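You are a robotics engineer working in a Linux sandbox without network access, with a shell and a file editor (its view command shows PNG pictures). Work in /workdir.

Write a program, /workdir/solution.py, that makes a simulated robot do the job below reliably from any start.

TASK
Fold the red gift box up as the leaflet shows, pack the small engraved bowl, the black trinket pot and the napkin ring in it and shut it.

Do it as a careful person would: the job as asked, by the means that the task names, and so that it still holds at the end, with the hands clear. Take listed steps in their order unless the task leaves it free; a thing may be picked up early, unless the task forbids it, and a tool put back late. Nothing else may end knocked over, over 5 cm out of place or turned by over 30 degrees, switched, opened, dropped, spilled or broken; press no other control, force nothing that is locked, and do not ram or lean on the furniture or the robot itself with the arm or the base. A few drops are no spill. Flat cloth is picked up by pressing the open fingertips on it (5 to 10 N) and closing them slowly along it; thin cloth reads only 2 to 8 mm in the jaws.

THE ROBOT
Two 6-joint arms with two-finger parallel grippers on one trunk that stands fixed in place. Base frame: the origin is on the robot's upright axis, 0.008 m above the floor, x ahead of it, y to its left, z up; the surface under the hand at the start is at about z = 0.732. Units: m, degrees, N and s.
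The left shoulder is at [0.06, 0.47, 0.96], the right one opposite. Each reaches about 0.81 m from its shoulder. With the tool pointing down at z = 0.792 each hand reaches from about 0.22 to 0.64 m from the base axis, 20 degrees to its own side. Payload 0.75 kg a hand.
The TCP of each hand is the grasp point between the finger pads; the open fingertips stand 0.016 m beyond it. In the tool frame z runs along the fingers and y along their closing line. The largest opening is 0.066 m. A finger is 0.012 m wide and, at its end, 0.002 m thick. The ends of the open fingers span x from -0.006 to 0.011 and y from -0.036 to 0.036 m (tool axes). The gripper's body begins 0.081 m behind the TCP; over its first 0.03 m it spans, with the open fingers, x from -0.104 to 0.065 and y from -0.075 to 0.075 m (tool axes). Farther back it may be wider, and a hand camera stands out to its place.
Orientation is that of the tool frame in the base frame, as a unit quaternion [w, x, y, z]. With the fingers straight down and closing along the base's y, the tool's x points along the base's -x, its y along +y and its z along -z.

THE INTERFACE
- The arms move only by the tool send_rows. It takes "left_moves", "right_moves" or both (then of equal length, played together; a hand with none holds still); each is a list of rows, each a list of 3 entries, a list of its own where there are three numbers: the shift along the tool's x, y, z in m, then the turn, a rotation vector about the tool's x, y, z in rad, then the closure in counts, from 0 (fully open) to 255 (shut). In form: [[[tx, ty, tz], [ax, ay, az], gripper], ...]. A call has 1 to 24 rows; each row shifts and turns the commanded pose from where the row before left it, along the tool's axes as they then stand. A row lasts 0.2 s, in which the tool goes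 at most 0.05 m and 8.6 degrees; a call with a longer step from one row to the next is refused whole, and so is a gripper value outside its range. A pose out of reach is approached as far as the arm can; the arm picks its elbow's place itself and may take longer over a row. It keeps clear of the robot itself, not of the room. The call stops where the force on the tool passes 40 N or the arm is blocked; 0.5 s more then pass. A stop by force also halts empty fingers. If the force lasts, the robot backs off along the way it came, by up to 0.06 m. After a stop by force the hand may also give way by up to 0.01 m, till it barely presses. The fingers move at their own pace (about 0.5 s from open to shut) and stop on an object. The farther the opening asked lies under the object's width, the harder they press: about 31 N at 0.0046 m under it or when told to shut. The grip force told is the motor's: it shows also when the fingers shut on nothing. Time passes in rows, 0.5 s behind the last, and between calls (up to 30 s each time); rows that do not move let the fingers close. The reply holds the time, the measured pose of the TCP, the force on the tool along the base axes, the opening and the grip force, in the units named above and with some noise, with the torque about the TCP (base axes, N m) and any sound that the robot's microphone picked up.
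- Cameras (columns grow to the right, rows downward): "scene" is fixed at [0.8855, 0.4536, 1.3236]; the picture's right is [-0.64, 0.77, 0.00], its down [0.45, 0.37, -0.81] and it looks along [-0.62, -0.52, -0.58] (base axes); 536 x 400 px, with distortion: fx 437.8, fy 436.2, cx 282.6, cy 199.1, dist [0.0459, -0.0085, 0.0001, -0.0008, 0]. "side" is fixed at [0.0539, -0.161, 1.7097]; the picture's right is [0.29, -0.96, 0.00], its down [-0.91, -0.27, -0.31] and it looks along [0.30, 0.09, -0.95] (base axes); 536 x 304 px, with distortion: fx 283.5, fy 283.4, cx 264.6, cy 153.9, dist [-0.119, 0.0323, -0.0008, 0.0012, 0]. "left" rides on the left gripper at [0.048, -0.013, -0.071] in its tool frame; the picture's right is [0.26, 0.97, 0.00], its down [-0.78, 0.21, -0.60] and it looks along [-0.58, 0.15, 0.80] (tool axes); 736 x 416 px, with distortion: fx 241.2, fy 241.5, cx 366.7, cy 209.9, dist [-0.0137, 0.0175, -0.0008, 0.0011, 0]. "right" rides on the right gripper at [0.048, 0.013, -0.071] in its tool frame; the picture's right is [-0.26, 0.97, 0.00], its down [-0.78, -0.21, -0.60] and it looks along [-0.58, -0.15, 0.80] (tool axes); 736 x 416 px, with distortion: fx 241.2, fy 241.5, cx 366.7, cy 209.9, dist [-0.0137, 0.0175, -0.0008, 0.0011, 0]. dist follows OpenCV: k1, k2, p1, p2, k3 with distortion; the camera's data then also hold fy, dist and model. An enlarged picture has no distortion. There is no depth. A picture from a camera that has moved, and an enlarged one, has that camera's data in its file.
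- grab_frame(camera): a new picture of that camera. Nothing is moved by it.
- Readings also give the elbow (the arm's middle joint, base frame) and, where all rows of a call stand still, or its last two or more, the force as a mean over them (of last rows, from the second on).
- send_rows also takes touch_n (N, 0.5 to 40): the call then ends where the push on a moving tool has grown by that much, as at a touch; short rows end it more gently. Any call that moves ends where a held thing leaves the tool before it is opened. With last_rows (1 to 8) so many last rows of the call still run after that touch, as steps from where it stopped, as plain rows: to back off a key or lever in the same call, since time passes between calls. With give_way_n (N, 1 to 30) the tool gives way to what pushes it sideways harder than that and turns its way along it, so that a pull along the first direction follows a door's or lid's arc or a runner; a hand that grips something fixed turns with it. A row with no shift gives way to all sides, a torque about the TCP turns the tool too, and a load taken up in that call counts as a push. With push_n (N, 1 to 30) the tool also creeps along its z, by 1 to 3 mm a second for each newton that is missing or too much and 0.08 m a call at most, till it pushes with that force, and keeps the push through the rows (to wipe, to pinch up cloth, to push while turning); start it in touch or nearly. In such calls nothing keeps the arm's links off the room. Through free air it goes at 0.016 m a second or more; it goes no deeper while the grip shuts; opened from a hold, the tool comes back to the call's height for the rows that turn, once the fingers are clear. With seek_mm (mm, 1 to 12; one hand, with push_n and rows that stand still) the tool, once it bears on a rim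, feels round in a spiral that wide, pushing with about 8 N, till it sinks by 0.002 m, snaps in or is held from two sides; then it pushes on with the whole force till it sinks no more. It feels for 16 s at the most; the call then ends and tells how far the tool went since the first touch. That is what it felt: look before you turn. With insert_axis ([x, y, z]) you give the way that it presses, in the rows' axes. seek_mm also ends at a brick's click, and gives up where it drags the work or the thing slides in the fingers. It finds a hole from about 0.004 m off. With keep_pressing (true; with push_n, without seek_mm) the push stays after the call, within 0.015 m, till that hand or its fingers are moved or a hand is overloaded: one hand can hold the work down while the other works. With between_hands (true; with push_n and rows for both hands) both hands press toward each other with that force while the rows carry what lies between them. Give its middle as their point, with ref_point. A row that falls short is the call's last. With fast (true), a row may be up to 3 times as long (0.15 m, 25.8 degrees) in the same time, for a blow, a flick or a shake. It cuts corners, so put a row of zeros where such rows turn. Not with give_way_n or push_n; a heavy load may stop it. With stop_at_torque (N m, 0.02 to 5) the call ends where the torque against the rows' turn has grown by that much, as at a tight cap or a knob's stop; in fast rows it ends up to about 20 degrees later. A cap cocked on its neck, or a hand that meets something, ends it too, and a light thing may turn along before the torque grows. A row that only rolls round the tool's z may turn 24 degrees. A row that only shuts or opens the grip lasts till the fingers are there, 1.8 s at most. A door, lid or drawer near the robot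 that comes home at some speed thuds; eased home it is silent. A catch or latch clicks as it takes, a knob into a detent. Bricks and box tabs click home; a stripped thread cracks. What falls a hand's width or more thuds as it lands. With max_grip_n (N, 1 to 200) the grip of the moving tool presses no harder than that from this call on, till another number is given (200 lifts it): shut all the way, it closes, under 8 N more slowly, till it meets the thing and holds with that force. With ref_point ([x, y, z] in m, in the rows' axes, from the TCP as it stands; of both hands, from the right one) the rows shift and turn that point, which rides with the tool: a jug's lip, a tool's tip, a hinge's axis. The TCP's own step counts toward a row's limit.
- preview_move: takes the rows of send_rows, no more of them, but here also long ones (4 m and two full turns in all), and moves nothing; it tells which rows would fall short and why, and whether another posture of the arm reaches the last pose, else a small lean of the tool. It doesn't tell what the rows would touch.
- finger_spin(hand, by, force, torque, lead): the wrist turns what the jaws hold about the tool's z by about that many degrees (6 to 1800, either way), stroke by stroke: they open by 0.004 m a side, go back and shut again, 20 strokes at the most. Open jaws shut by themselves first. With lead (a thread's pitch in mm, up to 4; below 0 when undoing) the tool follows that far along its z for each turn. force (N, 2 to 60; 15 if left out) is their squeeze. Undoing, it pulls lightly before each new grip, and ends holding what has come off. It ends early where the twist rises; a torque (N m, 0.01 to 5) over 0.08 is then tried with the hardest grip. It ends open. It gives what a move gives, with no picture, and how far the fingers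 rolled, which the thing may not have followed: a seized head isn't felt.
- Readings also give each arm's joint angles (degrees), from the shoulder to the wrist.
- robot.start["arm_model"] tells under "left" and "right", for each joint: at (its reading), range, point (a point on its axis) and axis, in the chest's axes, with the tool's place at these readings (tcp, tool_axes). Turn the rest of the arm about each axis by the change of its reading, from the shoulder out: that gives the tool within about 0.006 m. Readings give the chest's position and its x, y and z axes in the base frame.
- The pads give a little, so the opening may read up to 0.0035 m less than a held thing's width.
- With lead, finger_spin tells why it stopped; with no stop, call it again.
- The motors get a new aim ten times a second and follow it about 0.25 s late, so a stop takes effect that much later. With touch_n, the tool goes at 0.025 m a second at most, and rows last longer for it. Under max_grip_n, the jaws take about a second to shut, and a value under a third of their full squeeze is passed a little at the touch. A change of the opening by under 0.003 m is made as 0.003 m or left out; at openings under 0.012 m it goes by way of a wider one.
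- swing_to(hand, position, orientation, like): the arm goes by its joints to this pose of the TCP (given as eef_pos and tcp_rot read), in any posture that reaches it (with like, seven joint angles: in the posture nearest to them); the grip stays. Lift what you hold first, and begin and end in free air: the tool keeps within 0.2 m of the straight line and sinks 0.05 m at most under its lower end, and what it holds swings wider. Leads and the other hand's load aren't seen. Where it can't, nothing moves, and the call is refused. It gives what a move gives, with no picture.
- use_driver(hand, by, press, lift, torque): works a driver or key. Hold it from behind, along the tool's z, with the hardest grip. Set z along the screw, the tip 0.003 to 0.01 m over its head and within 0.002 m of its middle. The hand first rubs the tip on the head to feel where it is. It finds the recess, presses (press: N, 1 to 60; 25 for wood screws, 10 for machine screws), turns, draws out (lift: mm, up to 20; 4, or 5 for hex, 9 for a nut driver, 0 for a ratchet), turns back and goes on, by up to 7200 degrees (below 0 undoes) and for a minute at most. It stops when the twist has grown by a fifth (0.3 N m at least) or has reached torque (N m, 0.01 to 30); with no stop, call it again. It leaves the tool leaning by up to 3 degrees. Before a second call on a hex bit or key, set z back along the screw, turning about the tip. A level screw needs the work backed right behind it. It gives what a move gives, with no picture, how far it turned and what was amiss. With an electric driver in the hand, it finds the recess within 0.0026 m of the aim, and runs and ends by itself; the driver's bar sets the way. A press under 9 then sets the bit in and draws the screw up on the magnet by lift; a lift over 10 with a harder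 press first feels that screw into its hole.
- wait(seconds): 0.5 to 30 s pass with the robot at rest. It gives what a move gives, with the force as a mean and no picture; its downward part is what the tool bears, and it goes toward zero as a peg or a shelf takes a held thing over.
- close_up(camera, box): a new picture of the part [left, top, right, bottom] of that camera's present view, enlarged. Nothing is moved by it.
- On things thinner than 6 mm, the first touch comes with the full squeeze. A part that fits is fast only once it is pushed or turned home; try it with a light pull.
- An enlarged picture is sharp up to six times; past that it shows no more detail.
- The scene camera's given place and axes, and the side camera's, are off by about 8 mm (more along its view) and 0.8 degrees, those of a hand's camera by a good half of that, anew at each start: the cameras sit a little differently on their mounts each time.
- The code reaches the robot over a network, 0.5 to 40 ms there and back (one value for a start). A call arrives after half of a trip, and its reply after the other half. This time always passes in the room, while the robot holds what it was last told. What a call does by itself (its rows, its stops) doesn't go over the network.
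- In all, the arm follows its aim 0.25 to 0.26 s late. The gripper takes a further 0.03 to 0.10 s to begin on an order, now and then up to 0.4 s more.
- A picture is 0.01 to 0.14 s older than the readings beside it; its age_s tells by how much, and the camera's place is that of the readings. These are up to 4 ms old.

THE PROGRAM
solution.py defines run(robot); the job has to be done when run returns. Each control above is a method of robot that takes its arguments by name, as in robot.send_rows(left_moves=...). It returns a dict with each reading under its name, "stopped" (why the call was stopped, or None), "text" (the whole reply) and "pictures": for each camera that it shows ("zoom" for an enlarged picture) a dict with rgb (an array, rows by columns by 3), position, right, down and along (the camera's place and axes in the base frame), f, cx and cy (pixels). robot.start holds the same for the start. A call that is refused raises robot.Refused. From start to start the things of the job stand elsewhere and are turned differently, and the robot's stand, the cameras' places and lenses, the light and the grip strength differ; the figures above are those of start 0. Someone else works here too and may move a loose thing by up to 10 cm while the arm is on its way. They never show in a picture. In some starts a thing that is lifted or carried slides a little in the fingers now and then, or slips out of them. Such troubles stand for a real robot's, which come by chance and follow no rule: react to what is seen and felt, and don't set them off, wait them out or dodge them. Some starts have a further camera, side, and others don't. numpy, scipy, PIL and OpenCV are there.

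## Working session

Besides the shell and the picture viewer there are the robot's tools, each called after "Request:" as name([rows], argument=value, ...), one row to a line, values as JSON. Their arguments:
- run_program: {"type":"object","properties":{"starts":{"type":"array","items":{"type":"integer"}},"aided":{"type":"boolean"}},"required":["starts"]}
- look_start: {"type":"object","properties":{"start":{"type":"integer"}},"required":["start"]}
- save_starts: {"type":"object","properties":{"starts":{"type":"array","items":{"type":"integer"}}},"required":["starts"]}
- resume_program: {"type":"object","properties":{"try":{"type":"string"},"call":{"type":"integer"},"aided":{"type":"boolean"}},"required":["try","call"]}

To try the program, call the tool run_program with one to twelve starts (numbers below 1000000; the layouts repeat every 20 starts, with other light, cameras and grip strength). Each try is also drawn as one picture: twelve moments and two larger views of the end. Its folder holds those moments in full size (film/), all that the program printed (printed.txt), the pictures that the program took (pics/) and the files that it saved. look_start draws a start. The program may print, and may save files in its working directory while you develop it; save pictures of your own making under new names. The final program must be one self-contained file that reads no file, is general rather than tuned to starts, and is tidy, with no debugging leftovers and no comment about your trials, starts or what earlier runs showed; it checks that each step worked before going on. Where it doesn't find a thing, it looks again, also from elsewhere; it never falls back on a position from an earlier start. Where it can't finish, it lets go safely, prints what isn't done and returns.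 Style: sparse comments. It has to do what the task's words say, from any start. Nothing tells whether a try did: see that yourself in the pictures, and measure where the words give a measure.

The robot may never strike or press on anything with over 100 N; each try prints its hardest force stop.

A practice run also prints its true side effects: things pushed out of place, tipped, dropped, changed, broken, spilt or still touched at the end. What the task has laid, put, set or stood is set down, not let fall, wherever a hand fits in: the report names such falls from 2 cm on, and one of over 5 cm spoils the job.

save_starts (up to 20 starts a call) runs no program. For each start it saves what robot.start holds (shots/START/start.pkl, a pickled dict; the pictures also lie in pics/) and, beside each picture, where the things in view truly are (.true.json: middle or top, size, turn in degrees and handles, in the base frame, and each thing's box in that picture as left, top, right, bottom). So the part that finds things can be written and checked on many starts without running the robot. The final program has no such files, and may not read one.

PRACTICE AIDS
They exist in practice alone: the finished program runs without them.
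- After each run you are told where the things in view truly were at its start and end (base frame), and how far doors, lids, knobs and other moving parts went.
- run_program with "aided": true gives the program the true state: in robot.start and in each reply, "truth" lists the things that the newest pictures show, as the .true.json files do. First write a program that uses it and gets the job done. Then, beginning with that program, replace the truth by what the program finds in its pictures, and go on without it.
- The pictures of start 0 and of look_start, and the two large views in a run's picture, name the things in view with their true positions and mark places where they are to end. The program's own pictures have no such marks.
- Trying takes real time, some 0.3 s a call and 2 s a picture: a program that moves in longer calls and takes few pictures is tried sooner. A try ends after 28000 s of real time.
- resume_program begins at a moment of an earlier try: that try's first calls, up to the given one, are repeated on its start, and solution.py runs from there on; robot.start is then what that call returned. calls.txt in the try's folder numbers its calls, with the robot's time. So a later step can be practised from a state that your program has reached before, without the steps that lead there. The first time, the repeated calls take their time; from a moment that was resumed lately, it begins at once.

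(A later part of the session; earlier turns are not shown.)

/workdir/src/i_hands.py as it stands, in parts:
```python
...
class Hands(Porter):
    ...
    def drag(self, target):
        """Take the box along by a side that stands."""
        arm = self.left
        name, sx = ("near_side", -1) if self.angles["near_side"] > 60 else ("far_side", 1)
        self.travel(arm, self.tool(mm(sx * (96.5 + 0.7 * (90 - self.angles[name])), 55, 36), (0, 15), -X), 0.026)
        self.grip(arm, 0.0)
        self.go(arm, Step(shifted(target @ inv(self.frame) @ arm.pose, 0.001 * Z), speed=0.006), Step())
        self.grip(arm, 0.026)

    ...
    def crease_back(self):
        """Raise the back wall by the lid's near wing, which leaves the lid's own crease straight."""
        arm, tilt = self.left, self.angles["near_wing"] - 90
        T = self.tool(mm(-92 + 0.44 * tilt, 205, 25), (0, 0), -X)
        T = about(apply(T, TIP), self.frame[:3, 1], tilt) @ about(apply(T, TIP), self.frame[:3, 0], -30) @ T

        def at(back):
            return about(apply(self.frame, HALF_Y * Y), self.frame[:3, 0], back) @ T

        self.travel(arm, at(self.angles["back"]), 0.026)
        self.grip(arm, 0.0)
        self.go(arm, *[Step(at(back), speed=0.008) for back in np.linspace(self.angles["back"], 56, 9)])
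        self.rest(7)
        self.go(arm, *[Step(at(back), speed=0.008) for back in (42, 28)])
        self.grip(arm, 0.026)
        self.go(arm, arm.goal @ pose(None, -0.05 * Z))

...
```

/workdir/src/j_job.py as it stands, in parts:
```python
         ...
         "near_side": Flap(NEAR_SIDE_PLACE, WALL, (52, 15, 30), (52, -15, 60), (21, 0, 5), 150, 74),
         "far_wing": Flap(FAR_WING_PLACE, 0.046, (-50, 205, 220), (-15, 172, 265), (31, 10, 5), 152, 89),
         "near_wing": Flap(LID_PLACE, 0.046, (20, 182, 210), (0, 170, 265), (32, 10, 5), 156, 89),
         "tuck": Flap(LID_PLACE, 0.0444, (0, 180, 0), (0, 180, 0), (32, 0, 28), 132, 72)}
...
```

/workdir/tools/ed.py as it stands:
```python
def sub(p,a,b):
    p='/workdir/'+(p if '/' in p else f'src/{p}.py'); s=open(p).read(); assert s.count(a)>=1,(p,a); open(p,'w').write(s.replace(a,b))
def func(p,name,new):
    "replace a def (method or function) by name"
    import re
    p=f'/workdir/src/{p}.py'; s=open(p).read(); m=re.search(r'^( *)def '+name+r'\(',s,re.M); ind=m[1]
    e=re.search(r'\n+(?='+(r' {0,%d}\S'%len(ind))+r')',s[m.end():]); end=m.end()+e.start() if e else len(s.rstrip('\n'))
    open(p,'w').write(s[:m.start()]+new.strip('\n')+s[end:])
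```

```bash
cd /workdir && cat src/a_geom.py src/b_model.py src/d_arm.py
```

```text
import collections
import contextlib
import functools
import itertools
import math
import re

import cv2
import numpy as np
from scipy.signal import fftconvolve
from scipy.spatial import cKDTree
from scipy.spatial.transform import Rotation

HANDS = ("left", "right")
X, Y, Z = np.eye(3)


def unit(v):
    v = np.asarray(v, float)
    return v / max(np.linalg.norm(v), 1e-12)


def rot(w):
    return cv2.Rodrigues(np.asarray(w, float))[0]


def rotvec(R):
    return Rotation.from_matrix(R).as_rotvec()


def turn(axis, degrees):
    return rot(np.asarray(axis, float) * math.radians(degrees))


def pose(R=None, p=(0, 0, 0)):
    T = np.eye(4)
    if R is not None:
        T[:3, :3] = R
    T[:3, 3] = p
    return T


def inv(T):
    return pose(T[:3, :3].T, -T[:3, :3].T @ T[:3, 3])


def apply(T, points):
    return np.asarray(points, float) @ T[:3, :3].T + T[:3, 3]


def twist(x):
    return pose(rot(x[3:6]), x[:3])


def about(point, axis, degrees):
    R = turn(axis, degrees)
    return pose(R, point - R @ point)


def shifted(T, by):
    return pose(None, by) @ T


def bearing(v, zero=X):
    """Degrees from `zero` round to v, seen from above."""
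    return math.degrees(math.atan2(np.cross(zero, v)[2], zero[:2] @ v[:2]))


def between(A, B, s):
    R = A[:3, :3] @ rot(s * rotvec(A[:3, :3].T @ B[:3, :3]))
    return pose(R, A[:3, 3] + s * (B[:3, 3] - A[:3, 3]))


def gap(A, B):
    """Distance (m) and angle (degrees) between two poses."""
    return (np.linalg.norm(A[:3, 3] - B[:3, 3]),
            math.degrees(np.linalg.norm(rotvec(A[:3, :3].T @ B[:3, :3]))))


class Chain:
    """Kinematics of one arm in the base frame; angles in degrees."""

    def __init__(self, model, chest):
        real = [i for i, a in enumerate(model["axis"]) if np.linalg.norm(a) > 0.5]
        self.real = real
        self.at = np.array(model["at"], float)[real]
        self.range = np.array(model["range"], float)[real]
        self.point = np.array(model["point"], float)[real] + chest
        self.axis = np.array([unit(model["axis"][i]) for i in real])
        U, _, V = np.linalg.svd(np.array(model["tool_axes"], float).T)
        self.tool = pose(U @ V, np.array(model["tcp"]) + chest)

    def links(self, q):
        T, points, axes = np.eye(4), [], []
        for p, a, d in zip(self.point, self.axis, q - self.at):
            points.append(T[:3, :3] @ p + T[:3, 3])
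            axes.append(T[:3, :3] @ a)
            T = T @ about(p, a, d)
        return T @ self.tool, np.array(points), np.array(axes)

    def fk(self, q):
        return self.links(q)[0]

    def jacobian(self, q):
        T, points, axes = self.links(q)
        return T, np.vstack([np.cross(axes, T[:3, 3] - points).T, axes.T])

    def ik(self, goal, q):
        q = np.array(q, float)
        for _ in range(40):
            T, J = self.jacobian(q)
            e = np.r_[goal[:3, 3] - T[:3, 3], rotvec(goal[:3, :3] @ T[:3, :3].T)]
            if np.abs(e).max() < 2e-5:
                return q, True
            step = np.degrees(np.linalg.solve(J.T @ J + 1e-5 * np.eye(6), J.T @ e))
            q = np.clip(q + step * min(1.0, 20 / np.abs(step).max()), *self.range.T)
        return q, False
from a_geom import *  # BUILD-DROP


# The blank in its own frame: x toward the far side wall, y toward the lid, z up, origin mid-floor.
CARD = 0.0032
HALF_X, HALF_Y, WALL = 0.0965, 0.0865, 0.0532


def mirrored(half):
    return half + [(-x, y) for x, y in reversed(half)]


def blank_panels():
    """name: (parent, hinge point, hinge axis, outline); outlines in mm."""
    panels = {
        "floor": (None, (0, 0), X, mirrored([(96.5, -86.5), (96.5, 86.5)])),
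        "front": ("floor", (0, -86.5), -X, mirrored([(96.5, -86.5), (98, -93), (98, -139.7)])),
        "top": ("front", (0, -139.7), -X, mirrored([(93.4, -139.7), (93.2, -146.3)])),
        "inner": ("top", (0, -146.3), -X, mirrored(
            [(93.2, -146.3), (90.3, -195.8), (70.7, -195.8), (68.2, -198.7), (37.9, -198.7), (35, -195.8)])),
        "back": ("floor", (0, 86.5), X, mirrored([(97, 86.5), (97, 139.7)])),
        "lid": ("back", (0, 139.7), X, mirrored(
            [(93.7, 139.7), (93.7, 145.3), (92, 145.3), (92, 296), (93.7, 296), (93.7, 303.2)])),
        "tuck": ("lid", (0, 303.2), X, mirrored([(88, 303.2), (76.3, 347.6)])),
    }
    for tag, s in (("far", 1), ("near", -1)):
        def flip(points, t=1):
            return [(s * x, t * y) for x, y in points]
        ear = [(100, 83.2), (100, 142.2), (137.3, 142.2), (147.6, 122.4), (147.6, 83.2)]
        wing = [(92, 145.3), (101.6, 146.7), (110.2, 152.2), (120, 162.8), (129, 176.4), (138, 194.5),
                (138, 277.7), (93.7, 296), (92, 296)]
        side = [(96.5, -83.2), (149.7, -83.2), (149.7, 83.2), (96.5, 83.2)]
        panels[tag + "_side"] = ("floor", (s * 96.5, 0), -s * Y, flip(side))
        panels[tag + "_front_ear"] = (tag + "_side", (0, -83.2), -X, flip(ear, -1))
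        panels[tag + "_back_ear"] = (tag + "_side", (0, 83.2), X, flip(ear))
        panels[tag + "_wing"] = ("lid", (s * 92, 0), -s * Y, flip(wing))
    return {k: (parent, np.array([*hinge, 0.0]) / 1000, axis, np.array(outline, float) / 1000)
            for k, (parent, hinge, axis, outline) in panels.items()}


PANELS = blank_panels()
NAMES = list(PANELS)
FOLDS = NAMES[1:]
SLOTS = [np.array([(s * 35, -82.5), (s * 71.6, -82.5), (s * 71.6, -77.5), (s * 35, -77.5)]) / 1000 for s in (1, -1)]


def inside(polygon, points):
    x, y = points[:, :1], points[:, 1:2]
    (x0, y0), (x1, y1) = polygon.T, np.roll(polygon, -1, 0).T
    crosses = ((y0 > y) != (y1 > y)) & (x < x0 + (y - y0) * (x1 - x0) / (y1 - y0 + 1e-12))
    return crosses.sum(1) % 2 == 1


def edge_samples(step=0.004):
    """Points along both faces' borders: panel number, point, outward normal, and whether the card is cut there."""
    samples = []
    for i, ring, sense in [(i, PANELS[k][3], 1) for i, k in enumerate(NAMES)] + [(0, s, -1) for s in SLOTS]:
        for a, b in zip(ring, np.roll(ring, -1, 0)):
            count = int(np.linalg.norm(b - a) / step)
            if count < 2:
                continue
            points = a + (b - a) * ((np.arange(count) + 0.5) / count)[:, None]
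            out = unit([b[1] - a[1], a[0] - b[0]])
            if inside(ring, points[:1] + 1e-4 * out)[0] == (sense > 0):
                out = -out
            joined = np.any([inside(PANELS[k][3], points + 5e-4 * out) for k in NAMES if k != NAMES[i]], 0)
            samples += [(i, [*p, z], [*out, 0], not crease) for p, crease in zip(points, joined)
                        for z in (CARD / 2, -CARD / 2)]
    return map(np.array, zip(*samples))


def face_samples(outline, step=0.005):
    points = np.mgrid[tuple(slice(a + 1e-4, b, step) for a, b in zip(outline.min(0), outline.max(0)))].reshape(2, -1).T
    return np.pad(points[inside(outline, points)], ((0, 0), (0, 1)))


EDGE_OWNER, EDGE_POINT, EDGE_NORMAL, EDGE_CUT = edge_samples()
FACES = {k: face_samples(PANELS[k][3]) for k in NAMES}


def panel_poses(frame, angles):
    poses = {"floor": frame}
    for k in FOLDS:
        parent, hinge, axis, _ = PANELS[k]
        poses[k] = poses[parent] @ about(hinge, axis, angles.get(k, 0.0))
    return poses


def carried(poses, owners=EDGE_OWNER, points=EDGE_POINT):
    """Where points of the flat blank are once their panels stand at these poses."""
    T = np.array([poses[k] for k in NAMES])[owners]
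    return np.einsum("nij,nj->ni", T[:, :3, :3], points) + T[:, :3, 3]
from c_vision import *  # BUILD-DROP


TIP = np.array([0.0025, 0.0, 0.016])
OPEN = 0.066
WRIST, REACH = 0.2, 0.56
PLATE = np.array([0.165, np.inf, 0.83])
# Per joint: stiffness (N m per degree), friction's play (degrees), and play and sag per N m of weight borne.
STIFFNESS = np.array([3.0, 4.2, 3.5, 0.6, 0.8, 0.5])
PLAY = np.array([0.165, 0.46, 0.39, 0.17, 0.21, 0.22])
LOADED_PLAY = np.array([0, 0.1, 0, 0, 0, 0])
SAG = np.array([0, 0.21, 0.08, 0.5, 0.3, 0])


class Failed(Exception):
    pass


class Lost(Failed):
    pass


def mm(*p):
    return np.array(p, float) / 1000


def leaning(dx, dy):
    """Direction of the fingers when the hand leans toward +x by dx and toward +y by dy degrees."""
    return -unit([math.tan(math.radians(dx)), math.tan(math.radians(dy)), 1])


def lowest(T, opening):
    """Height of the lowest corner of the fingertips."""
    return apply(T, [TIP + [x, y * opening / 2, 0] for x in (-0.005, 0.005) for y in (1, -1)])[:, 2].min()


def tool(tip, along, jaw, offset=0.0):
    """Tool pose with the fingers along `along`, closing along `jaw`, and the tip point `offset` up the jaw at `tip`."""
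    z = unit(along)
    y = unit(jaw - z * (np.asarray(jaw) @ z))
    R = np.c_[np.cross(y, z), y, z]
    return pose(R, np.asarray(tip) - R @ (TIP + offset * Y))


def read_pose(reply, hand):
    w, x, y, z = reply[hand + "_tcp_rot"]
    return pose(Rotation.from_quat([x, y, z, w]).as_matrix(), reply[hand + "_eef_pos"])


class Arm:
    """One arm: the motors' readings, their calibration and the pose last commanded."""

    def __init__(self, start, hand):
        self.hand, self.side = hand, 1 if hand == "left" else -1
        self.chain = Chain(start["arm_model"][hand], np.array(start["chest position"]))
        self.shoulder = self.chain.point[1]
        self.offsets = np.zeros(6)
        self.nominal_mount = inv(self.chain.tool) @ camera_reading(start["pictures"][hand])
        self.mount = self.nominal_mount.copy()
        self.update(start)
        self.command, self.adrift = read_pose(start, hand), True
        self.opening = OPEN
        self.relax()

    def relax(self):
        """Aim at where the hand is, with no force."""
        self.aim, self.lead, self.press, self.weight = self.q.copy(), np.zeros(6), np.zeros(3), np.zeros(3)

    def update(self, reply):
        joints = np.array(reply[self.hand + "_joint angles"], float)[self.chain.real]
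        self.q = self.chain.ik(read_pose(reply, self.hand), joints)[0]
        self.width = reply[self.hand + "_width"]
        self.force = np.array(reply[self.hand + "_force"])

    @property
    def pose(self):
        return self.chain.fk(self.q + self.offsets)

    @property
    def goal(self):
        return self.chain.fk(self.aim + self.offsets)

    def joints(self, T, seed=None):
        q, ok = self.chain.ik(T, (self.aim if seed is None else seed) + self.offsets)
        return q - self.offsets, ok and q[2] > 17

    def stretch(self, T):
        return np.linalg.norm(apply(T, -WRIST * Z) - self.shoulder)

    def posture(self, T):
        """The joints for T with the wrist bent down and rolled least from where it is, or None."""
        way = T[:3, 3] - self.shoulder
        waist = self.aim[0] + self.chain.axis[0, 2] * bearing(way, apply(self.goal, -WRIST * Z) - self.shoulder)
        ends = [self.joints(T, np.r_[waist, self.aim[1:3], 0, 70, roll]) for roll in (-120, 0, 120)]
        ends = [q for q, ok in ends if ok and q[4] > 10 and abs(q[5]) < 172]
        return min(ends, key=lambda q: abs(q[5] - self.aim[5]), default=None)

    def loads(self, q):
        """Joint torques from the arm's weight, and per newton pushed at the fingertip."""
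        T, points, axes = self.chain.links(q)
        elbow, wrist = points[2], points[4]
        masses = [(1, 0.8, 0.7 * elbow + 0.3 * points[1]), (2, 0.32, 0.65 * elbow + 0.35 * wrist),
                  (3, 0.41, 0.15 * elbow + 0.85 * wrist), (4, 0.12, wrist + 0.045 * T[:3, 2]),
                  (5, 0.6, apply(T, [-0.012, 0, -0.1]))]
        weight = sum(9.81 * mass * (np.cross(Z, place - points) * axes).sum(1) * (np.arange(6) <= link)
                     for link, mass, place in masses)
        return weight, np.cross(axes, apply(T, TIP) - points)

    def lead_to(self, T, force):
        """The command that brings the tool to T, each joint led through its friction, and presses with `force`."""
        q, ok = self.joints(T)
        if not ok:
            raise Failed(f"the {self.hand} arm can't reach {np.round(T[:3, 3], 3)}")
        self.lead = np.clip(self.lead + (q - self.aim) / 0.08, -1, 1)
        self.aim = q
        weight, levers = self.loads(q)
        return self.chain.fk(q + self.lead * (PLAY + LOADED_PLAY * np.abs(weight)) - SAG * weight
                             + levers @ force / STIFFNESS)

    @property
    def felt(self):
        """The force that the fingertip exerts, from how far the joints trail their command."""
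        weight, levers = self.loads(self.q)
        trail = self.chain.ik(self.command, self.q)[0] - self.q + SAG * weight
        play = PLAY + LOADED_PLAY * np.abs(weight)
        return np.linalg.lstsq(levers / (STIFFNESS * play)[:, None], trail / play, rcond=None)[0]


class Step:
    """A waypoint of one hand; what is left out stays as it was."""

    def __init__(self, T=None, opening=None, force=None, speed=0.025):
        self.T, self.opening, self.force, self.speed = T, opening, force, speed


class Mover:
    def __init__(self, robot):
        self.robot = robot
        self.arms = {hand: Arm(robot.start, hand) for hand in HANDS}
        self.left, self.right = self.arms.values()
        self.clicks = 0

    def other(self, arm):
        return self.right if arm is self.left else self.left

    def took(self, reply):
        self.reply = reply
        self.clicks += reply["text"].count("click")
        for arm in self.arms.values():
            arm.update(reply)
        return reply

    def swing(self, arm, T):
        """Go by the joints, after which the commanded pose is known again."""
        q, _ = arm.joints(T, arm.q)
        command = arm.chain.fk(q)
        x, y, z, w = Rotation.from_matrix(command[:3, :3]).as_quat()
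        like = np.zeros(7)
        like[arm.chain.real] = q
        self.took(self.robot.swing_to(hand=arm.hand, position=command[:3, 3].tolist(), orientation=[w, x, y, z],
                                      like=like.tolist()))
        arm.command, arm.adrift = command, False
        arm.relax()

    def play(self, plans, carrying=False):
        """Run the hands through their lists of steps, side by side."""
        try:
            track = list(self.commands(plans))
            while track:
                track = self.send(track)
                stop = self.reply["stopped"]
                if stop and (carrying or "left the tool" not in stop) or "out of reach" in self.reply["text"]:
                    raise Failed(stop or "a pose was out of reach")
        except Failed:
            for arm in plans:
                arm.relax()
            raise

    def commands(self, plans):
        for i in range(max(map(len, plans.values()))):
            legs = {}
            for arm, steps in plans.items():
                step = steps[i] if i < len(steps) else Step()
                start = arm.goal
                legs[arm] = (start, start if step.T is None else step.T, arm.opening,
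                             arm.opening if step.opening is None else step.opening, arm.press,
                             arm.press if step.force is None else np.asarray(step.force, float), step.speed)
            count = max(max(1, math.ceil(gap(a, b)[0] / speed), math.ceil(gap(a, b)[1] / min(7, 500 * speed)))
                        for a, b, *_, speed in legs.values())
            for s in np.arange(1, count + 1) / count:
                row = {}
                for arm, (a, b, open0, open1, press0, press1, _) in legs.items():
                    arm.opening, arm.press = open0 + s * (open1 - open0), press0 + s * (press1 - press0)
                    row[arm] = arm.lead_to(between(a, b, s), arm.press), arm.opening
                yield row

    def send(self, track):
        """Send as much of a track of commands as one call takes, and return the part that didn't run."""
        rows, done, counts = {arm: [] for arm in track[0]}, 0, []
        while done < len(track) and len(counts) < 24:
            counts.append(done)
            ways = [gap(arm.command, T) for arm, (T, _) in track[done].items()]
            parts = max(math.ceil(max(distance / 0.049, angle / 8.4, 1e-9)) for distance, angle in ways)
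            for arm, (T, opening) in track[done].items():
                there = between(arm.command, T, 1 / parts)
                row, arm.command = inv(arm.command) @ there, there
                rows[arm].append([row[:3, 3].tolist(), rotvec(row[:3, :3]).tolist(), round(255 * (1 - opening / OPEN))])
            done += parts == 1
        reply = self.took(self.robot.send_rows(**{arm.hand + "_moves": r for arm, r in rows.items()}))
        if reply["stopped"] or "out of reach" in reply["text"]:
            for arm in rows:
                arm.command, arm.adrift = read_pose(reply, arm.hand), True
            row = re.search(r"row (\d+)", reply["stopped"] or "")
            done = counts[int(row[1]) - 1] + 1 if row else done
        return track[done:]

    def go(self, arm, *steps, carrying=False):
        self.play({arm: [s if isinstance(s, Step) else Step(s) for s in steps]}, carrying)

    def grip(self, arm, opening, most=200):
        arm.opening = opening
        row = [[0, 0, 0], [0, 0, 0], round(255 * (1 - opening / OPEN))]
        self.took(self.robot.send_rows(**{arm.hand + "_moves": [row] * 2}, max_grip_n=most))

    def rest(self, seconds):
        self.took(self.robot.wait(seconds=seconds))

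    def shot(self, arm):
        return Shot(self.robot.grab_frame(camera=arm.hand)["pictures"][arm.hand], arm)
```

```bash
cd /workdir && cat src/g_eyes.py src/h_items.py src/dev.py src/x.py tools/dry.py
```

```text
from f_find import *  # BUILD-DROP


def lattice(xs, ys, zs, step=10):
    axes = [np.linspace(a, b, 2 + int((b - a) / step)) for a, b in (xs, ys, zs)]
    return np.stack(np.meshgrid(*axes), -1).reshape(-1, 3) / 1000


HAND_BODY = np.vstack([lattice((-28, 28), (-77, 77), (-98, -66), 20), lattice((38, 65), (-23, 23), (-90, -62), 20),
                       lattice((-110, -60), (-23, 23), (-135, -85), 20)])
FINGER_BODY = np.vstack([lattice((-2.5 - 0.34 * d, 7.5 + 0.2 * d), (0, 2 + 0.445 * d), (16 - back, 16 - back))
                         for back in range(0, 81, 6) for d in [min(back, 45)]])
NOMINAL_TABLE = 0.74

# Views of the table: fingertip x, y and height, lean toward x and y, and the way that the camera looks.
WIDE_VIEWS = {"left": [(0.27, 0.38, 0.23, 0, 0, 0), (0.27, 0.22, 0.23, 22, 0, 0), (0.29, 0.1, 0.23, 0, 8, 0),
                       (0.33, 0.12, 0.19, 0, 15, 90), (0.34, 0.38, 0.2, 0, 0, -80)],
              "right": [(0.28, -0.28, 0.23, 10, 0, 0), (0.42, -0.25, 0.23, 0, 0, 0), (0.36, -0.06, 0.23, 0, -10, 0),
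                        (0.33, 0.02, 0.17, 0, -25, -90), (0.27, -0.02, 0.21, 15, -20, 20),
                        (0.33, -0.08, 0.2, 0, -5, 90)]}


def hand_points(T, opening):
    finger = FINGER_BODY + opening / 2 * Y
    return apply(T, np.vstack([HAND_BODY, finger, finger * [1, -1, 1]]))


class Eyes(Mover):
    """Free moves and what is known of the room. `frame` and `angles` say where the box lies and how it is folded."""

    def __init__(self, robot):
        super().__init__(robot)
        self.frame = pose(None, NOMINAL_TABLE * Z)
        self.angles = dict.fromkeys(FOLDS, 0.0)
        self.doubts = {}

    @property
    def table(self):
        return self.frame[2, 3] - CARD / 2

    @property
    def tallest(self):
        return carried(panel_poses(np.eye(4), self.angles))[:, 2].max()

    def route(self, arm, T, opening=None, clear=0.09):
        """Steps that rise to `clear` above the table, cross over, and come down on T."""
        def raised(P):
            return shifted(P, Z * max(0.0, self.table + clear - lowest(P, max(arm.opening, opening or 0))))

        a, b = raised(arm.goal), raised(T)
        first, last = arm.joints(a)[0], arm.posture(b)
        if last is None:
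            raise Failed(f"the {arm.hand} arm can't reach {np.round(T[:3, 3], 3)}")
        count = math.ceil(max(gap(a, b)[0] / 0.04, np.abs(last - first).max() / 6, 1))
        steps = [Step(a, speed=0.03, force=np.zeros(3))]
        for s in np.arange(1, count + 1) / count:
            R = arm.chain.fk(first + s * (last - first) + arm.offsets)[:3, :3]
            wrist = (1 - s) * apply(a, -WRIST * Z) + s * apply(b, -WRIST * Z)
            steps.append(Step(raised(pose(R, wrist + WRIST * R[:, 2])), opening, speed=0.045))
        return steps + [Step(T, speed=0.02), Step()]

    def travel(self, arm, T, opening=None, clear=0.09):
        self.go(arm, *self.route(arm, T, opening, clear))

    def park(self, arm):
        home = tool([0.3, 0.36 * arm.side, self.table + 0.22], -Z, -arm.side * X)
        if gap(arm.goal, home)[0] > 0.02:
            self.travel(arm, home, clear=max(0.15, arm.side * (self.tallest + 0.03)))
        if arm.adrift:
            self.swing(arm, home)

    def view(self, arm, x, y, height, lean_x, lean_y, heading):
        """A picture from this place; the hand leans back toward its shoulder where it has to."""
        tip = np.array([x, y, self.table + height])
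        T = tool(tip, leaning(lean_x, lean_y), turn(Z, heading) @ Y)
        hinge = unit(np.cross(Z, arm.shoulder - tip))
        T = next((P for lean in range(0, 60, 3) if arm.stretch(P := about(tip, hinge, lean) @ T) < REACH), T)
        self.go(arm, *self.route(arm, T, OPEN, min(height - 0.015, 0.14)), Step())
        if arm.adrift:
            self.swing(arm, T)
        return self.shot(arm)

    def views(self, plan):
        shots = []
        for hand, places in plan.items():
            self.park(self.other(self.arms[hand]))
            shots += [self.view(self.arms[hand], *place) for place in places]
        return shots

    def survey(self):
        """Find the blank, the leaflet and the table's edge, and calibrate the arms roughly on the blank."""
        for arm in self.arms.values():
            self.swing(arm, tool([0.3, 0.33 * arm.side, NOMINAL_TABLE + 0.23], -Z, Y - arm.side * X))
        shots = self.views(WIDE_VIEWS)
        for arm in self.arms.values():
            arm.seen_mount = fit_fingers([shot for shot in shots if shot.arm is arm])
            arm.mount = arm.nominal_mount @ twist(arm.seen_mount[0])
        frame, filled = find_box(shots, NOMINAL_TABLE, self.angles)
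        frame, errors = calibrate(shots, frame)
        if filled < 0.25 or np.median(errors) > 1:
            for arm in self.arms.values():
                arm.offsets = np.zeros(6)
            raise Failed("the flat box wasn't found")
        self.frame = frame
        self.edge = find_line(shots, np.arange(0.17, 0.36, 0.002), np.arange(-0.7, 0.7, 0.002), self.table, 0.7, 15)
        self.leaflet = find_line(shots, np.arange(0.42, 0.8, 0.002), np.arange(-0.2, 0.6, 0.002), self.table,
                                 2 * LEAFLET_HALF, 35)
        return True

    def refine(self):
        """Calibrate closely, around the blank at the place of work."""
        x, y, _ = self.frame[:3, 3]
        plan = {hand: [(min(x - 0.03, 0.36), y + arm.side * out, height, -lean / 2, arm.side * lean, arm.side * heading)
                       for heading, lean, out, height in ((-90, 18, 0.16, 0.19), (-30, 13, 0.06, 0.19), (20, 13, 0.1, 0.15),
                                                          (90, 15, 0.02, 0.15), (90, 28, 0.1, 0.11), (70, 0, 0.12, 0.12))]
                for hand, arm in self.arms.items()}
        self.frame, errors = calibrate(self.views(plan), self.frame)
        return np.median(errors) < 1

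    def leaflet_gap(self, points):
        x, y, z = apply(inv(self.leaflet), points).T
        return np.maximum(z * math.tan(math.radians(LEAFLET_LEAN)) - x, np.abs(y) - LEAFLET_HALF).min()

    def room(self, points):
        """How far these points keep from the leaflet and the robot's plate."""
        return min(self.leaflet_gap(points), (points - PLATE).max(1).min())

    def look(self, arm, y, height=0.15):
        """A picture from straight above the box's middle line at `y`."""
        x, y, _ = apply(self.frame, y * Y)
        return self.view(arm, np.clip(x, 0.28, 0.4), y + 0.02 * arm.side, height, 0, 17 * arm.side, 90 * arm.side)

    def see(self, shots, *folded):
        """Update the box's place from these pictures, and measure the flaps that were just folded."""
        lid = {name: self.doubts.get(name, 0.01) for name in ("back", "lid")}
        frame, angles, _ = track(shots, self.frame, self.angles, lid, (30, 20, 12, 7, 4))
        for name in folded:
            angles[name] = search_fold(shots, frame, angles, name)
            self.doubts[name] = 3
        frame, angles, found = track(shots, frame, angles, self.doubts, (6, 4, 3, 2))
        self.found = found
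        if found < 0.4:
            raise Lost("the box isn't where it was")
        self.frame, self.angles = frame, angles

    def search(self):
        """Find the box anew, wherever it has got to."""
        shots = self.views({hand: places[:3] for hand, places in WIDE_VIEWS.items()})
        self.frame, _ = find_box(shots, self.frame[2, 3], self.angles)
        self.see(shots)
from g_eyes import *  # BUILD-DROP


class Porter(Eyes):
    """Finds the three things and carries them with the right hand. `items` holds the middles of their rims."""

    items, taken_at = (), None

    def find_items(self):
        self.table_shots = self.views({"right": WIDE_VIEWS["right"][:3]})
        rims = find_rims(self.table_shots, np.arange(0.17, 0.72, 0.002), np.arange(-0.56, 0.2, 0.002),
                         self.table + RIM_HEIGHT)
        self.items = [centre for _, centre, _ in rims
                      if self.leaflet_gap([centre]) > 0 and np.abs(apply(inv(self.frame), centre)).max() > 0.09][:3]

    def rim_near(self, shot, centre, span):
        xs, ys = (np.arange(v - span - 0.035, v + span + 0.035, 0.001) for v in centre[:2])
        rims = [(np.linalg.norm(c - centre), c, radius) for _, c, radius in find_rims([shot], xs, ys, centre[2], 0.42)]
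        distance, centre, radius = min(rims, key=lambda rim: rim[0], default=(np.inf, None, None))
        if distance > span:
            raise Failed("a thing isn't where it was")
        return centre, radius

    def comfort(self, T, opening, others):
        """How well a pose of the right hand keeps from everything around and within its reach."""
        arm, points = self.right, hand_points(T, opening)
        gaps = [self.room(points) - 0.01, REACH + 0.01 - arm.stretch(T), self.card.query(points, 1, 0, 2, 0.02)[0].min()]
        gaps += [np.maximum(np.linalg.norm((points - c)[:, :2], axis=1) - 0.03, points[:, 2] - c[2]).min() for c in others]
        return sum(min(0.0, gap - 0.012) for gap in gaps)

    def best_pose(self, choices, opening, others):
        """Of (cost, pose) pairs, the most comfortable pose that the arm can take."""
        poses = panel_poses(self.frame, self.angles)
        walls = np.vstack([apply(poses[k], FACES[k]) for k in NAMES])
        self.card = cKDTree(np.vstack([walls[walls[:, 2] > self.table + 0.008], np.zeros(3)]))
        for _, T in sorted(choices, key=lambda choice: choice[0] - self.comfort(choice[1], opening, others)):
            q = self.right.posture(T)
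            if q is not None and abs(q[5]) < 150:
                return T
        raise Failed("a thing is out of reach")

    def pick(self, centre):
        """Take a thing, the bowl by its wall; gives the hand's pose from the thing's foot, and the opening that frees it."""
        arm, others = self.right, [c for c in self.items if c is not centre]
        out = unit((centre - arm.shoulder) * [1, 1, 0])
        shot = self.view(arm, *(centre - 0.01 * out)[:2], 0.1, 0, 0, bearing(out))
        centre, radius = self.rim_near(shot, centre, 0.03)
        ring = np.array([[centre + s * radius * turn(Z, a) @ X for a in range(0, 360, 15)] for s in (0.55, 0.7)])
        colour = shot.lookup(shot.rgb, ring)[0]
        bowl = radius > 0.023 and np.median(colour[..., 2] / (colour[..., 0] + 1)) < 0.52
        choices = []
        for angle in range(0, 360, 15):
            way = turn(Z, angle) @ X
            for lean in (22, 30, 38) if bowl else (0, 10, 18, 26, 34, 42):
                along = turn(np.cross(Z, way), lean) @ -Z
                tip = centre + radius * way + 0.012 * along if bowl else centre - 0.006 * Z - 0.01 * along / along[2]
                for jaw in np.outer([1, -1], way if bowl else np.cross(Z, way)):
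                    T = tool(tip, along, jaw)
                    choices.append((lean / 10000 + 0.001 * T[:3, 0] @ out, T))
        opening = 0.024 if bowl else OPEN
        grasp = self.best_pose(choices, opening, others)
        self.go(arm, *self.route(arm, grasp @ pose(None, -0.05 * Z), opening, 0.07), Step())
        self.rim_near(self.shot(arm), centre, 0.01)
        self.go(arm, Step(grasp, speed=0.01), Step())
        self.grip(arm, 0.0)
        if (arm.width > 0.012) if bowl else (arm.width < 0.03):
            raise Failed("the fingers missed a thing")
        return shifted(arm.pose, RIM_HEIGHT * Z - centre), min(OPEN, arm.width + 0.016)

    def put(self, held, opening, foot, clear, others):
        arm = self.right
        T = self.best_pose([(abs(angle) / 1e5, pose(turn(Z, angle), foot) @ held) for angle in range(-180, 180, 15)],
                           opening, others)
        clear += lowest(held, 0.0)
        self.taken_at = arm.goal
        self.go(arm, Step(shifted(arm.goal, 0.02 * Z), speed=0.007), *self.route(arm, shifted(T, 0.012 * Z), clear=clear),
                Step(T, speed=0.004), Step(force=-2 * Z), Step(), carrying=True)
        self.taken_at = None
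        self.go(arm, Step(arm.pose, force=np.zeros(3)))
        self.grip(arm, opening)
        self.go(arm, Step(arm.goal @ pose(None, -0.03 * Z), speed=0.008))

    def put_back(self):
        """Take a thing that is still held back to where it stood."""
        T, self.taken_at = self.taken_at, None
        if T is not None and "left the tool" not in (self.reply["stopped"] or ""):
            self.go(self.right, *self.route(self.right, T, clear=0.08), carrying=True)
            self.grip(self.right, min(OPEN, self.right.width + 0.016))

    def parking_place(self, centre, others):
        """A spot of bare table beyond the reach of the folding."""
        points = grid(np.arange(0.24, 0.62, 0.002), np.arange(-0.52, -0.26, 0.002), self.table)
        busy = cv2.blur(np.abs(contours(self.table_shots, points, 0.1)) ** 2, (35, 35))
        x, y, _ = np.moveaxis(points, 2, 0)
        cost = 5 * busy + np.abs(y + 0.37) + 0.1 * np.abs(x - centre[0]) + (x < 0.33) + (x > 0.55) + (y > -0.335) + (y < -0.47)
        for other in others:
            cost += np.linalg.norm((points - other)[..., :2], axis=2) < 0.095
        return points[peak(-cost)]

    def clear_table(self):
        """Set the things that lie where the folding is done to one side."""
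        self.find_items()
        if len(self.items) < 3:
            raise Failed("not all three things were found")
        in_the_way = [i for i in np.argsort([c[1] for c in self.items]) if self.items[i][1] > -0.315]
        for i in in_the_way:
            others = self.items[:i] + self.items[i + 1:]
            foot = self.parking_place(self.items[i], others)
            self.put(*self.pick(self.items[i]), foot, 0.035, others)
            self.items[i] = foot + RIM_HEIGHT * Z
        return not in_the_way
from j_job import *  # BUILD-DROP
import pickle,time
np.set_printoptions(precision=1, suppress=True, linewidth=200)
SHORT={'front wall':'F','wall top':'T','inner wall':'I','back wall':'B','lid':'L','lid flap':'K','left side':'nS','right side':'fS','left front ear':'nFE','right front ear':'fFE','left back ear':'nBE','right back ear':'fBE','left lid wing':'nW','right lid wing':'fW'}
LONG={'front wall':'front','wall top':'top','inner wall':'inner','back wall':'back','lid':'lid','lid flap':'tuck','left side':'near_side','right side':'far_side','left front ear':'near_front_ear','right front ear':'far_front_ear','left back ear':'near_back_ear','right back ear':'far_back_ear','left lid wing':'near_wing','right lid wing':'far_wing'}
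ITEMS=('small engraved bowl','black trinket pot','napkin ring')
def tdict(truth): return {x['name'].replace('red gift box','').strip():x for x in truth or []}
def trueframe(truth):
    T=truth if isinstance(truth,dict) else tdict(truth)
    return pose(turn(Z,T['']['yaw']),T['']['centre'])
def I(v,k=1000): return ','.join(str(round(c*k)) for c in v)
def FS(F): return I(F[:3,3])+f'y{bearing(F[:3,0]):.0f}'
import builtins
def print(*a,**k):
    with open('log.txt','a') as f: builtins.print(*a,file=f)
    if str(a[0]).startswith(('Trouble','STOP','REACH','Not done','END')) or LOUD: builtins.print(' '.join(map(str,a))[:170])
LOUD=False
class Dev(Job):
    dry=False; n=0; save=True
    def __init__(s,robot):
        super().__init__(robot); s.truth=tdict(robot.start.get('truth')); s.told={}; s.cams={k:p for k,p in robot.start['pictures'].items() if k not in HANDS}
    def changes(s):
        now={SHORT[k]:f"{round(x['now'])}" for k,x in s.truth.items() if k in SHORT}
        for k,n in zip(('',)+ITEMS,('box','bowl','pot','ring')):
            if k in s.truth: x=s.truth[k]; now[n]=I(x['centre'])+(f"y{x['yaw']:.0f}" if not k else '')+(f"t{x['tilt']}" if x['tilt'] else '')
        out=[f'{k}={v}' for k,v in now.items() if s.told.get(k,'0')!=v]; s.told=now
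        return ' '.join(sorted(out))
    def say(s,tag,*arms):
        if s.dry: return
        out=''
        for a in arms:
            P=apply(inv(s.frame)@a.pose,TIP); G=apply(inv(s.frame)@a.goal,TIP)
            out+=f" {a.hand[0]}[{I(P)}] e[{I(P-G)}] F[{I(a.felt,1)}]{np.linalg.norm(a.force):.0f} w{a.width*1000:.0f}"
        print(f'{s.robot.calls} {tag}{out} | {s.changes()}',flush=True)
    def took(s,reply):
        s.truth.update(tdict(reply.get('truth')))
        for l in reply['text'].splitlines():
            if 'heard' in l: print('SOUND',l[:80])
        if 'out of reach' in reply['text']: print('REACH',reply['text'][:260])
        if reply['stopped']: print('STOP',reply['stopped'][:110])
        return super().took(reply)
    def shot(s,arm):
        if s.dry: return None
        r=s.robot.grab_frame(camera=arm.hand); s.truth.update(tdict(r.get('truth'))); sh=Shot(r['pictures'][arm.hand],arm); sh.raw=(arm.hand,s.robot.calls,arm.q.copy(),arm.width,r['pictures'][arm.hand]); return sh
    def snap(s,tag,p=(0,0,0),size=0.3,cam='scene'):
        if s.dry: return
        if cam in HANDS: r=s.robot.grab_frame(camera=cam)
        else:
            v=s.cams[cam]; H,W=v['rgb'].shape[:2]; c=apply(inv(camera_reading(v))@s.frame,p); px=c[:2]/c[2]*v['f']+[v['cx'],v['cy']]; w=size/c[2]*v['f']/2; h=w*H/W
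            x0=min(max(0,px[0]-w),W-2*w); y0=min(max(0,px[1]-h),H-2*h)
            r=s.robot.close_up(camera=cam,box=[int(x0),int(y0),int(x0+2*w),int(y0+2*h)])
        s.truth.update(tdict(r.get('truth')))
        im=next(iter(r['pictures'].values()))['rgb'][...,::-1].copy(); cv2.putText(im,str(tag),(5,22),0,.7,(0,255,255),2)
        cv2.imwrite(f's{s.n:03d}.jpg',im); s.n+=1
    def see(s,shots,*folded):
        if s.dry:
            seen=s.__dict__.setdefault('dry_seen',{})
            for k in folded:
                seen[k]=seen.get(k,0)+1
                s.angles[k]=([0,20] if k=='top' else [0,85,85,90] if 'ear' in k else [15,78 if k=='tuck' else 92 if 'wing' in k else 86])[:seen[k]][-1]
            return
        if s.save: pickle.dump(dict(raw=[x.raw for x in shots],folded=folded,frame=s.frame,angles=dict(s.angles),doubts=dict(s.doubts),truth=s.truth,cal={h:(a.mount,a.offsets,a.nominal_mount,a.chain.__dict__) for h,a in s.arms.items()}),open(f'see{s.robot.calls:03d}.pkl','wb'))
        try: super().see(shots,*folded)
        finally: s.say(f'see {s.found:.2f} {FS(s.frame)} '+' '.join(f'{SHORT[t]}{s.angles[k]:.0f}' for t,k in LONG.items() if k in folded or t in s.truth and abs(s.truth[t]['now']-s.angles[k])>4 and abs(s.angles[k])>.5 and s.doubts.get(k,0)!=.3 or k in('back','lid') and s.angles['back']>3))
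    def rock_wall(s):
        s.right.dry_width=.009; super().rock_wall(); s.right.dry_width=0
    def keep(s,name):
        if s.dry: return
        d={k:v for k,v in s.__dict__.items() if k not in('robot','reply','left','right','table_shots','card')}
        pickle.dump(freeze(d),open(f'{name}_{s.robot.calls}.pkl','wb')); print('KEEP',name,s.robot.calls)
class Counted:
    def __init__(s,r,n=0): s.r=r; s.calls=n; s.start=r.start; s.Refused=r.Refused
    def __getattr__(s,k):
        f=getattr(s.r,k)
        def g(**a): s.calls+=1; return f(**a)
        return g
def freeze(o):
    if type(o).__name__ in('Arm','Chain'): return ('OBJ',type(o).__name__,freeze(o.__dict__))
    if isinstance(o,dict): return {k:freeze(v) for k,v in o.items()}
    return o
def thaw(o):
    if isinstance(o,tuple) and len(o)==3 and isinstance(o[0],str) and o[0]=='OBJ':
        c=globals()[o[1]]; x=c.__new__(c); x.__dict__.update(thaw(o[2])); return x
    if isinstance(o,dict): return {k:thaw(v) for k,v in o.items()}
    return o
def proceed(s,first=0,last=99):
    for i,st in list(enumerate(s.steps()))[first:last]:
        s.phase=st[0]; s.keep(f'{i:02d}'); print('==',i,st[0])
        if not s.attempt(*st[1:]): print('Not done',i,st[0]); s.withdraw(); break
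    if not s.dry: s.told={}; print('END',' '.join(w for w in s.changes().split() if w[0] in 'BFKLT'))
def begin(robot,path=None,cls=None):
    cls=cls or Dev
    if getattr(robot,'dry',False) is True:
        s=robot.s=cls(robot); s.dry=True; s.lids=[(0,0),(16,0),(41,3),(41,3),(88,92)]; return s
    if not path: return cls(Counted(robot))
    import glob
    f=glob.glob('/workdir/runs/'+path+'_*.pkl')[0]
    s=cls.__new__(cls); s.__dict__.update(thaw(pickle.load(open(f,'rb')))); s.robot=Counted(robot,int(f[:-4].split('_')[-1])); s.reply=dict(robot.start); s.n=0
    s.left,s.right=s.arms['left'],s.arms['right']; s.told={}
    return s
from dev import *  # BUILD-DROP
def run(robot): proceed(begin(robot))
"dry run of solution.py against a perfect robot; prints clearances per call group"
import sys,json,glob,pickle,traceback; sys.path.insert(0,'/workdir/tools')
import numpy as np
from scipy.spatial import cKDTree
from scipy.spatial.transform import Rotation
G={'__name__':'__main__'}; exec(compile(open('/workdir/solution.py').read(),'solution.py','exec'),G)
for k in 'pose apply inv turn X Y Z PANELS NAMES panel_poses inside Failed'.split(): globals()[k]=G[k]
def layout(n):
    d={}
    for f in sorted(glob.glob(f'/workdir/shots/{n}/pics/*.true.json')):
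        for t in json.load(open(f))['things']: d.setdefault(t['name'],t)
    return d
def boxpts(x,y,z,st=8):
    g=np.stack(np.meshgrid(*[np.linspace(a,b,max(2,int((b-a)/st)+1)) for a,b in(x,y,z)],indexing='ij'),-1); m=np.ones(g.shape[:3],bool); m[1:-1,1:-1,1:-1]=0; return g[m]/1000
BODY=np.vstack([boxpts((-20,20),(-77,77),(-98,-66)),boxpts((-28,28),(-40,40),(-98,-66)),boxpts((-110,-60),(-23,23),(-135,-85)),boxpts((-60,-20),(-15,15),(-130,-110)),boxpts((38,65),(-23,23),(-90,-62)),boxpts((-30,30),(-30,30),(-220,-98))])
FING=np.array([[x,y,16-d] for d in np.r_[0:45:3,45:98:6] for e in[min(d,45)] for x in np.linspace(-2.5-.34*e,7.5+.2*e,4) for y in(.1*e,1.85+.445*e)])/1000
def fingers(w): f=FING+[0,w/2,0]; return np.vstack([f,f*[1,-1,1]])
def panelpts(k):
    o=PANELS[k][3]; lo,hi=o.min(0),o.max(0); g=np.stack(np.meshgrid(np.arange(lo[0],hi[0],.005),np.arange(lo[1],hi[1],.005)),-1).reshape(-1,2); g=g[inside(o,g)]
    e=np.vstack([np.linspace(a,b,int(np.linalg.norm(b-a)/.003)+2) for a,b in zip(o,np.roll(o,-1,0))]); g=np.vstack([g,e]); return np.c_[g,np.zeros(len(g))]
PP={k:panelpts(k) for k in NAMES}
class Mock:
    class Refused(Exception): pass
    def __init__(m,n):
        m.start=pickle.load(open(f'/workdir/shots/{n}/start.pkl','rb')); m.lay=layout(n); m.start['truth']=list(m.lay.values()); m.log={}; m.dry=True; m.calls=0; m.rows=0
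    def reply(m):
        r={'stopped':None,'text':'click','truth':[],'pictures':{}}
        for h,a in m.s.arms.items():
            T=a.chain.fk(a.aim); x,y,z,w=Rotation.from_matrix(T[:3,:3]).as_quat(); q=np.zeros(7); q[a.chain.real]=a.aim
            r.update({h+'_eef_pos':T[:3,3],h+'_tcp_rot':[w,x,y,z],h+'_joint angles':q,h+'_width':max(a.opening,getattr(a,'dry_width',0)),h+'_force':[0,0,0],h+'_grip_force':0})
        return r
    def send_rows(m,**k): m.rows+=max(len(v) for n,v in k.items() if n.endswith('moves')); return m.reply()
    def wait(m,**k): return m.reply()
    def swing_to(m,hand,like,**k):
        a=m.s.arms[hand]; a.aim=np.array(like)[a.chain.real]; return m.reply()
    def check(m):
        s=m.s; st=[f.name for f in traceback.extract_stack() if f.filename=='solution.py']; fr=[f for f in traceback.extract_stack() if f.filename=='solution.py']
        i=max(j for j,f in enumerate(fr) if f.name not in('lead_to','play','commands','go','braced','travel','land','park','let_go','<listcomp>','<dictcomp>'))
        tag=(getattr(s,'phase',''),fr[i].name,fr[i+1].name if fr[i+1].name in('travel','park') else '')
        L=m.log.setdefault(tag,{}); P={}
        def rec(k,v): L[k]=min(L.get(k,9),v)
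        ps=panel_poses(s.frame,s.angles); card=cKDTree(np.vstack([apply(ps[k],PP[k]) for k in NAMES]))
        for h,a in s.arms.items():
            T,pts,_=a.chain.links(a.aim); b=apply(T,BODY); f=apply(T,fingers(a.opening)); P[h]=np.vstack([b,f]); o=np.maximum(P[h]-[.165,9,.83],0)
            rec(h[0]+'plate',np.linalg.norm(o,axis=1).min()); rec(h[0]+'body',min(card.query(b)[0].min(),b[:,2].min()-s.frame[2,3])); rec(h[0]+'fing',card.query(f)[0].min())
            rec(h[0]+'reach',.59-np.linalg.norm(pts[4]-pts[1])); rec(h[0]+'roll',(175-np.abs(a.aim[[3,5]]).max())/1000); rec(h[0]+'pitch',abs(a.aim[4])/1000)
            low=P[h][P[h][:,2]<s.frame[2,3]+.28]
            if hasattr(s,'leaflet') and len(low): rec(h[0]+'leaf',s.leaflet_gap(low))
        rec('hands',cKDTree(P['left']).query(P['right'])[0].min())
LEAF={0:(.596,.066,-7.7),2:(.558,.254,-7.7),4:(.628,.322,8.4),12:(.53,.258,19.6),13:(.62,.138,16.8),14:(.734,.182,-4.9),15:(.604,.188,-9.1),16:(.692,.21,8.4),19:(.556,.228,4.2),1:(.65,.265,-11)}
EDGE={4:(.224,-.05,-2.4),14:(.236,.31,1.8),16:(.24,-.34,5.3)}
def fake(m,n):
    F=G['trueframe'](m.start['truth']); z=F[2,3]-.0016; its=[[np.array([*m.lay[k]['centre'][:2],z+.022]),m.lay[k]['size'][0]/2-.001,k] for k in G['ITEMS'] if k in m.lay]
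    class Sh:
        rgb=0
        def __init__(s,a): s.arm=a
        def lookup(s,im,P): return (np.array([[[100,50,20 if 'bowl' in min(its,key=lambda i:np.linalg.norm(i[0]-P[0,0]))[2] else 90]]]),)
    G['Dev'].shot=lambda s,a:Sh(a)
    G['fit_fingers']=lambda s:(np.zeros(6),0); G['find_box']=lambda *a:(F,1); G['calibrate']=lambda s,f:(f,[0]); G['contours']=lambda s,P,f:P[...,0]*0
    def line(s,xs,ys,h,l,most): x,y,a=(LEAF.get(n%20,(.66,.25,0)) if most>20 else EDGE.get(n%20,(.18,0,0))); return pose(turn(Z,a),[x,y,z])
    G['find_line']=line; G['find_rims']=lambda s,xs,ys,h,*a:[(1,c.copy(),r) for c,r,k in its if xs[0]<c[0]<xs[-1] and ys[0]<c[1]<ys[-1]]
    G['search_lid']=lambda *a:m.s.lids.pop(0)
    P=G['Porter']
    if not hasattr(P,'pick0'): P.pick0,P.put0=P.pick,P.put
    def pick(s,c,*a):
        m.it=min(its,key=lambda i:np.linalg.norm(i[0]-c)); s.right.dry_width=.002 if 'bowl' in m.it[2] else 2*m.it[1]; r=P.pick0(s,c,*a); return r
    def put(s,*a): P.put0(s,*a); s.right.dry_width=0; m.it[0]=a[2]+.022*Z
    P.pick,P.put=pick,put
def dry(n,show=True):
    m=Mock(n); fake(m,n); orig=G['Arm'].lead_to; cnt=[0]
    def hook(a,T,f):
        r=orig(a,T,f); cnt[0]+=1
        if show and cnt[0]%3==0: m.check()
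        return r
    G['Arm'].lead_to=hook
    try: G['run'](m)
    except Exception: print(n,traceback.format_exc()[-900:])
    G['Arm'].lead_to=orig
    lim={'plate':20,'body':16,'reach':15,'roll':8,'pitch':15,'ands':25,'leaf':15}
    for tag,L in m.log.items():
        out=' '.join(f'{k}={abs(v)*1000:.0f}' if 'xmax' in k else f'{k}={v*1000:.0f}' for k,v in L.items() if v*1000<lim.get(k[1:],-540 if 'xmax' in k else 5 if tag[2] else -1))
        if out: print(n,*tag,':',out)
    print(n,'rows',m.rows)
if __name__=='__main__':
    for n in eval(sys.argv[1]): dry(n,len(sys.argv)<3)
```

```bash
cd /workdir && ./b '[0,4,12]' | grep -v 'fing=.$' | cut -c1-160 | head -80; rm -f log.txt
```

```text
0 the near side view  : lreach=-7
0 the near side drag  : lreach=6
0 the near side lift_flap  : hands=22
0 the back ears fold_ear  : hands=24
0 the front ears fold_ear  : hands=24
0 the far lid wing view  : rbody=1
0 the far lid wing hold  : rbody=1
0 the far lid wing lift_flap  : rbody=1 hands=23
0 the far lid wing hold_and_see  : rbody=1
0 the far lid wing sweep_flap  : hands=25
0 the near lid wing view  : rbody=12
0 the near lid wing hold  : rbody=12
0 the near lid wing lift_flap  : rbody=12 hands=19
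0 the near lid wing hold_and_see  : rbody=12
0 the back wall crease_back  : lreach=14
0 the back wall raise_lid  : lbody=14
0 shutting the lid raise_lid  : lbody=7
0 rows 4205
4 the near side view  : lreach=-14
4 the near side drag  : lreach=-1
4 the near side lift_flap  : hands=22
4 the back ears fold_ear  : hands=24
4 the front ears fold_ear  : hands=24
4 the far lid wing view  : rbody=1
4 the far lid wing hold  : rbody=1
4 the far lid wing lift_flap  : rbody=1 hands=23
4 the far lid wing hold_and_see  : rbody=1
4 the far lid wing sweep_flap  : hands=25
4 the near lid wing view  : rbody=12
4 the near lid wing hold  : rbody=12
4 the near lid wing lift_flap  : rbody=12 hands=19
4 the back wall crease_back  : lreach=1
4 packing put  : rbody=14
4 shutting the lid raise_lid  : lbody=9
4 rows 4312
12 making room put  : rpitch=15
12 the near side view  : lreach=6
12 the near side drag  : lreach=11
12 the near side lift_flap  : hands=22
12 the back ears fold_ear  : hands=24
12 the front ears fold_ear  : hands=25
12 the far lid wing view  : rbody=1
12 the far lid wing hold travel : rbody=5
12 the far lid wing hold  : rbody=1
12 the far lid wing lift_flap  : rbody=1 hands=23
12 the far lid wing hold_and_see  : rbody=4
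12 the far lid wing sweep_flap  : hands=25
12 the near lid wing view  : rbody=12
12 the near lid wing hold  : rbody=12
12 the near lid wing lift_flap  : rbody=12 hands=20
12 the near lid wing hold_and_see  : rbody=12
12 the back wall crease_back  : lreach=13
12 the back wall raise_lid  : lbody=14
12 packing put  : rbody=13
12 shutting the lid raise_lid  : lbody=7
12 rows 4291
```

```bash
cd /workdir && PYTHONPATH=tools python3 - <<'E'
from ed import *
sub('j_job','(-50, 205, 220), (-15, 172, 265)','(-15, 180, 208), (-15, 172, 265)')
sub('j_job','(20, 182, 210)','(15, 180, 208)')
sub('i_hands','55, 36), (0, 15), -X), 0.026)','55, 36), (0, 26), -X), 0.026)')
sub('i_hands','self.frame[:3, 0], -30) @ T','self.frame[:3, 0], -36) @ T')
E
./b '[0,4,16]' | grep -v 'fing=.$' | cut -c1-160 | grep -v 'hands=2[2-5]$' ; ./b 'range(20)' q | paste -sd' '; rm -f log.txt
```

```text
0 the far lid wing view  : lplate=17 rbody=16
0 the far lid wing drag  : lplate=18
0 the far lid wing hold  : rbody=16
0 the far lid wing lift_flap  : rbody=16 hands=15
0 the near lid wing view  : rbody=15
0 the near lid wing hold  : rbody=15
0 the near lid wing lift_flap  : rbody=15 hands=15
0 the back wall raise_lid  : lbody=14
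0 shutting the lid raise_lid  : lbody=7
0 rows 4199
4 the far lid wing view  : rbody=16
4 the far lid wing hold  : rbody=16
4 the far lid wing lift_flap  : rbody=16 hands=14
4 the far lid wing hold_and_see  : rbody=16
4 the near lid wing view  : rbody=15
4 the near lid wing hold  : rbody=15
4 the near lid wing lift_flap  : rbody=15 hands=16
4 the near lid wing hold_and_see  : rbody=15
4 the back wall raise_lid  : lbody=14
4 packing put  : rbody=14
4 shutting the lid raise_lid  : lbody=10
4 rows 4307
16 the near side view  : lreach=14
16 the far lid wing view  : rbody=16
16 the far lid wing hold  : rbody=16
16 the far lid wing lift_flap  : rbody=16 hands=14
16 the near lid wing view  : rbody=15
16 the near lid wing hold  : rbody=15
16 the near lid wing lift_flap  : rbody=15 hands=15
16 packing put  : rbody=14
16 shutting the lid raise_lid  : lbody=7
16 rows 4285
0 rows 4199 1 rows 4294 2 rows 4294 3 rows 4284 4 rows 4307 5 rows 4293 6 rows 4304 7 rows 4305 8 rows 4231 9 rows 4278 10 rows 4309 11 rows 4292 12 rows 4287 13 rows 4269 14 rows 4311 15 rows 4130 16 rows 4285 17 rows 4278 18 rows 4273 19 rows 4270
```

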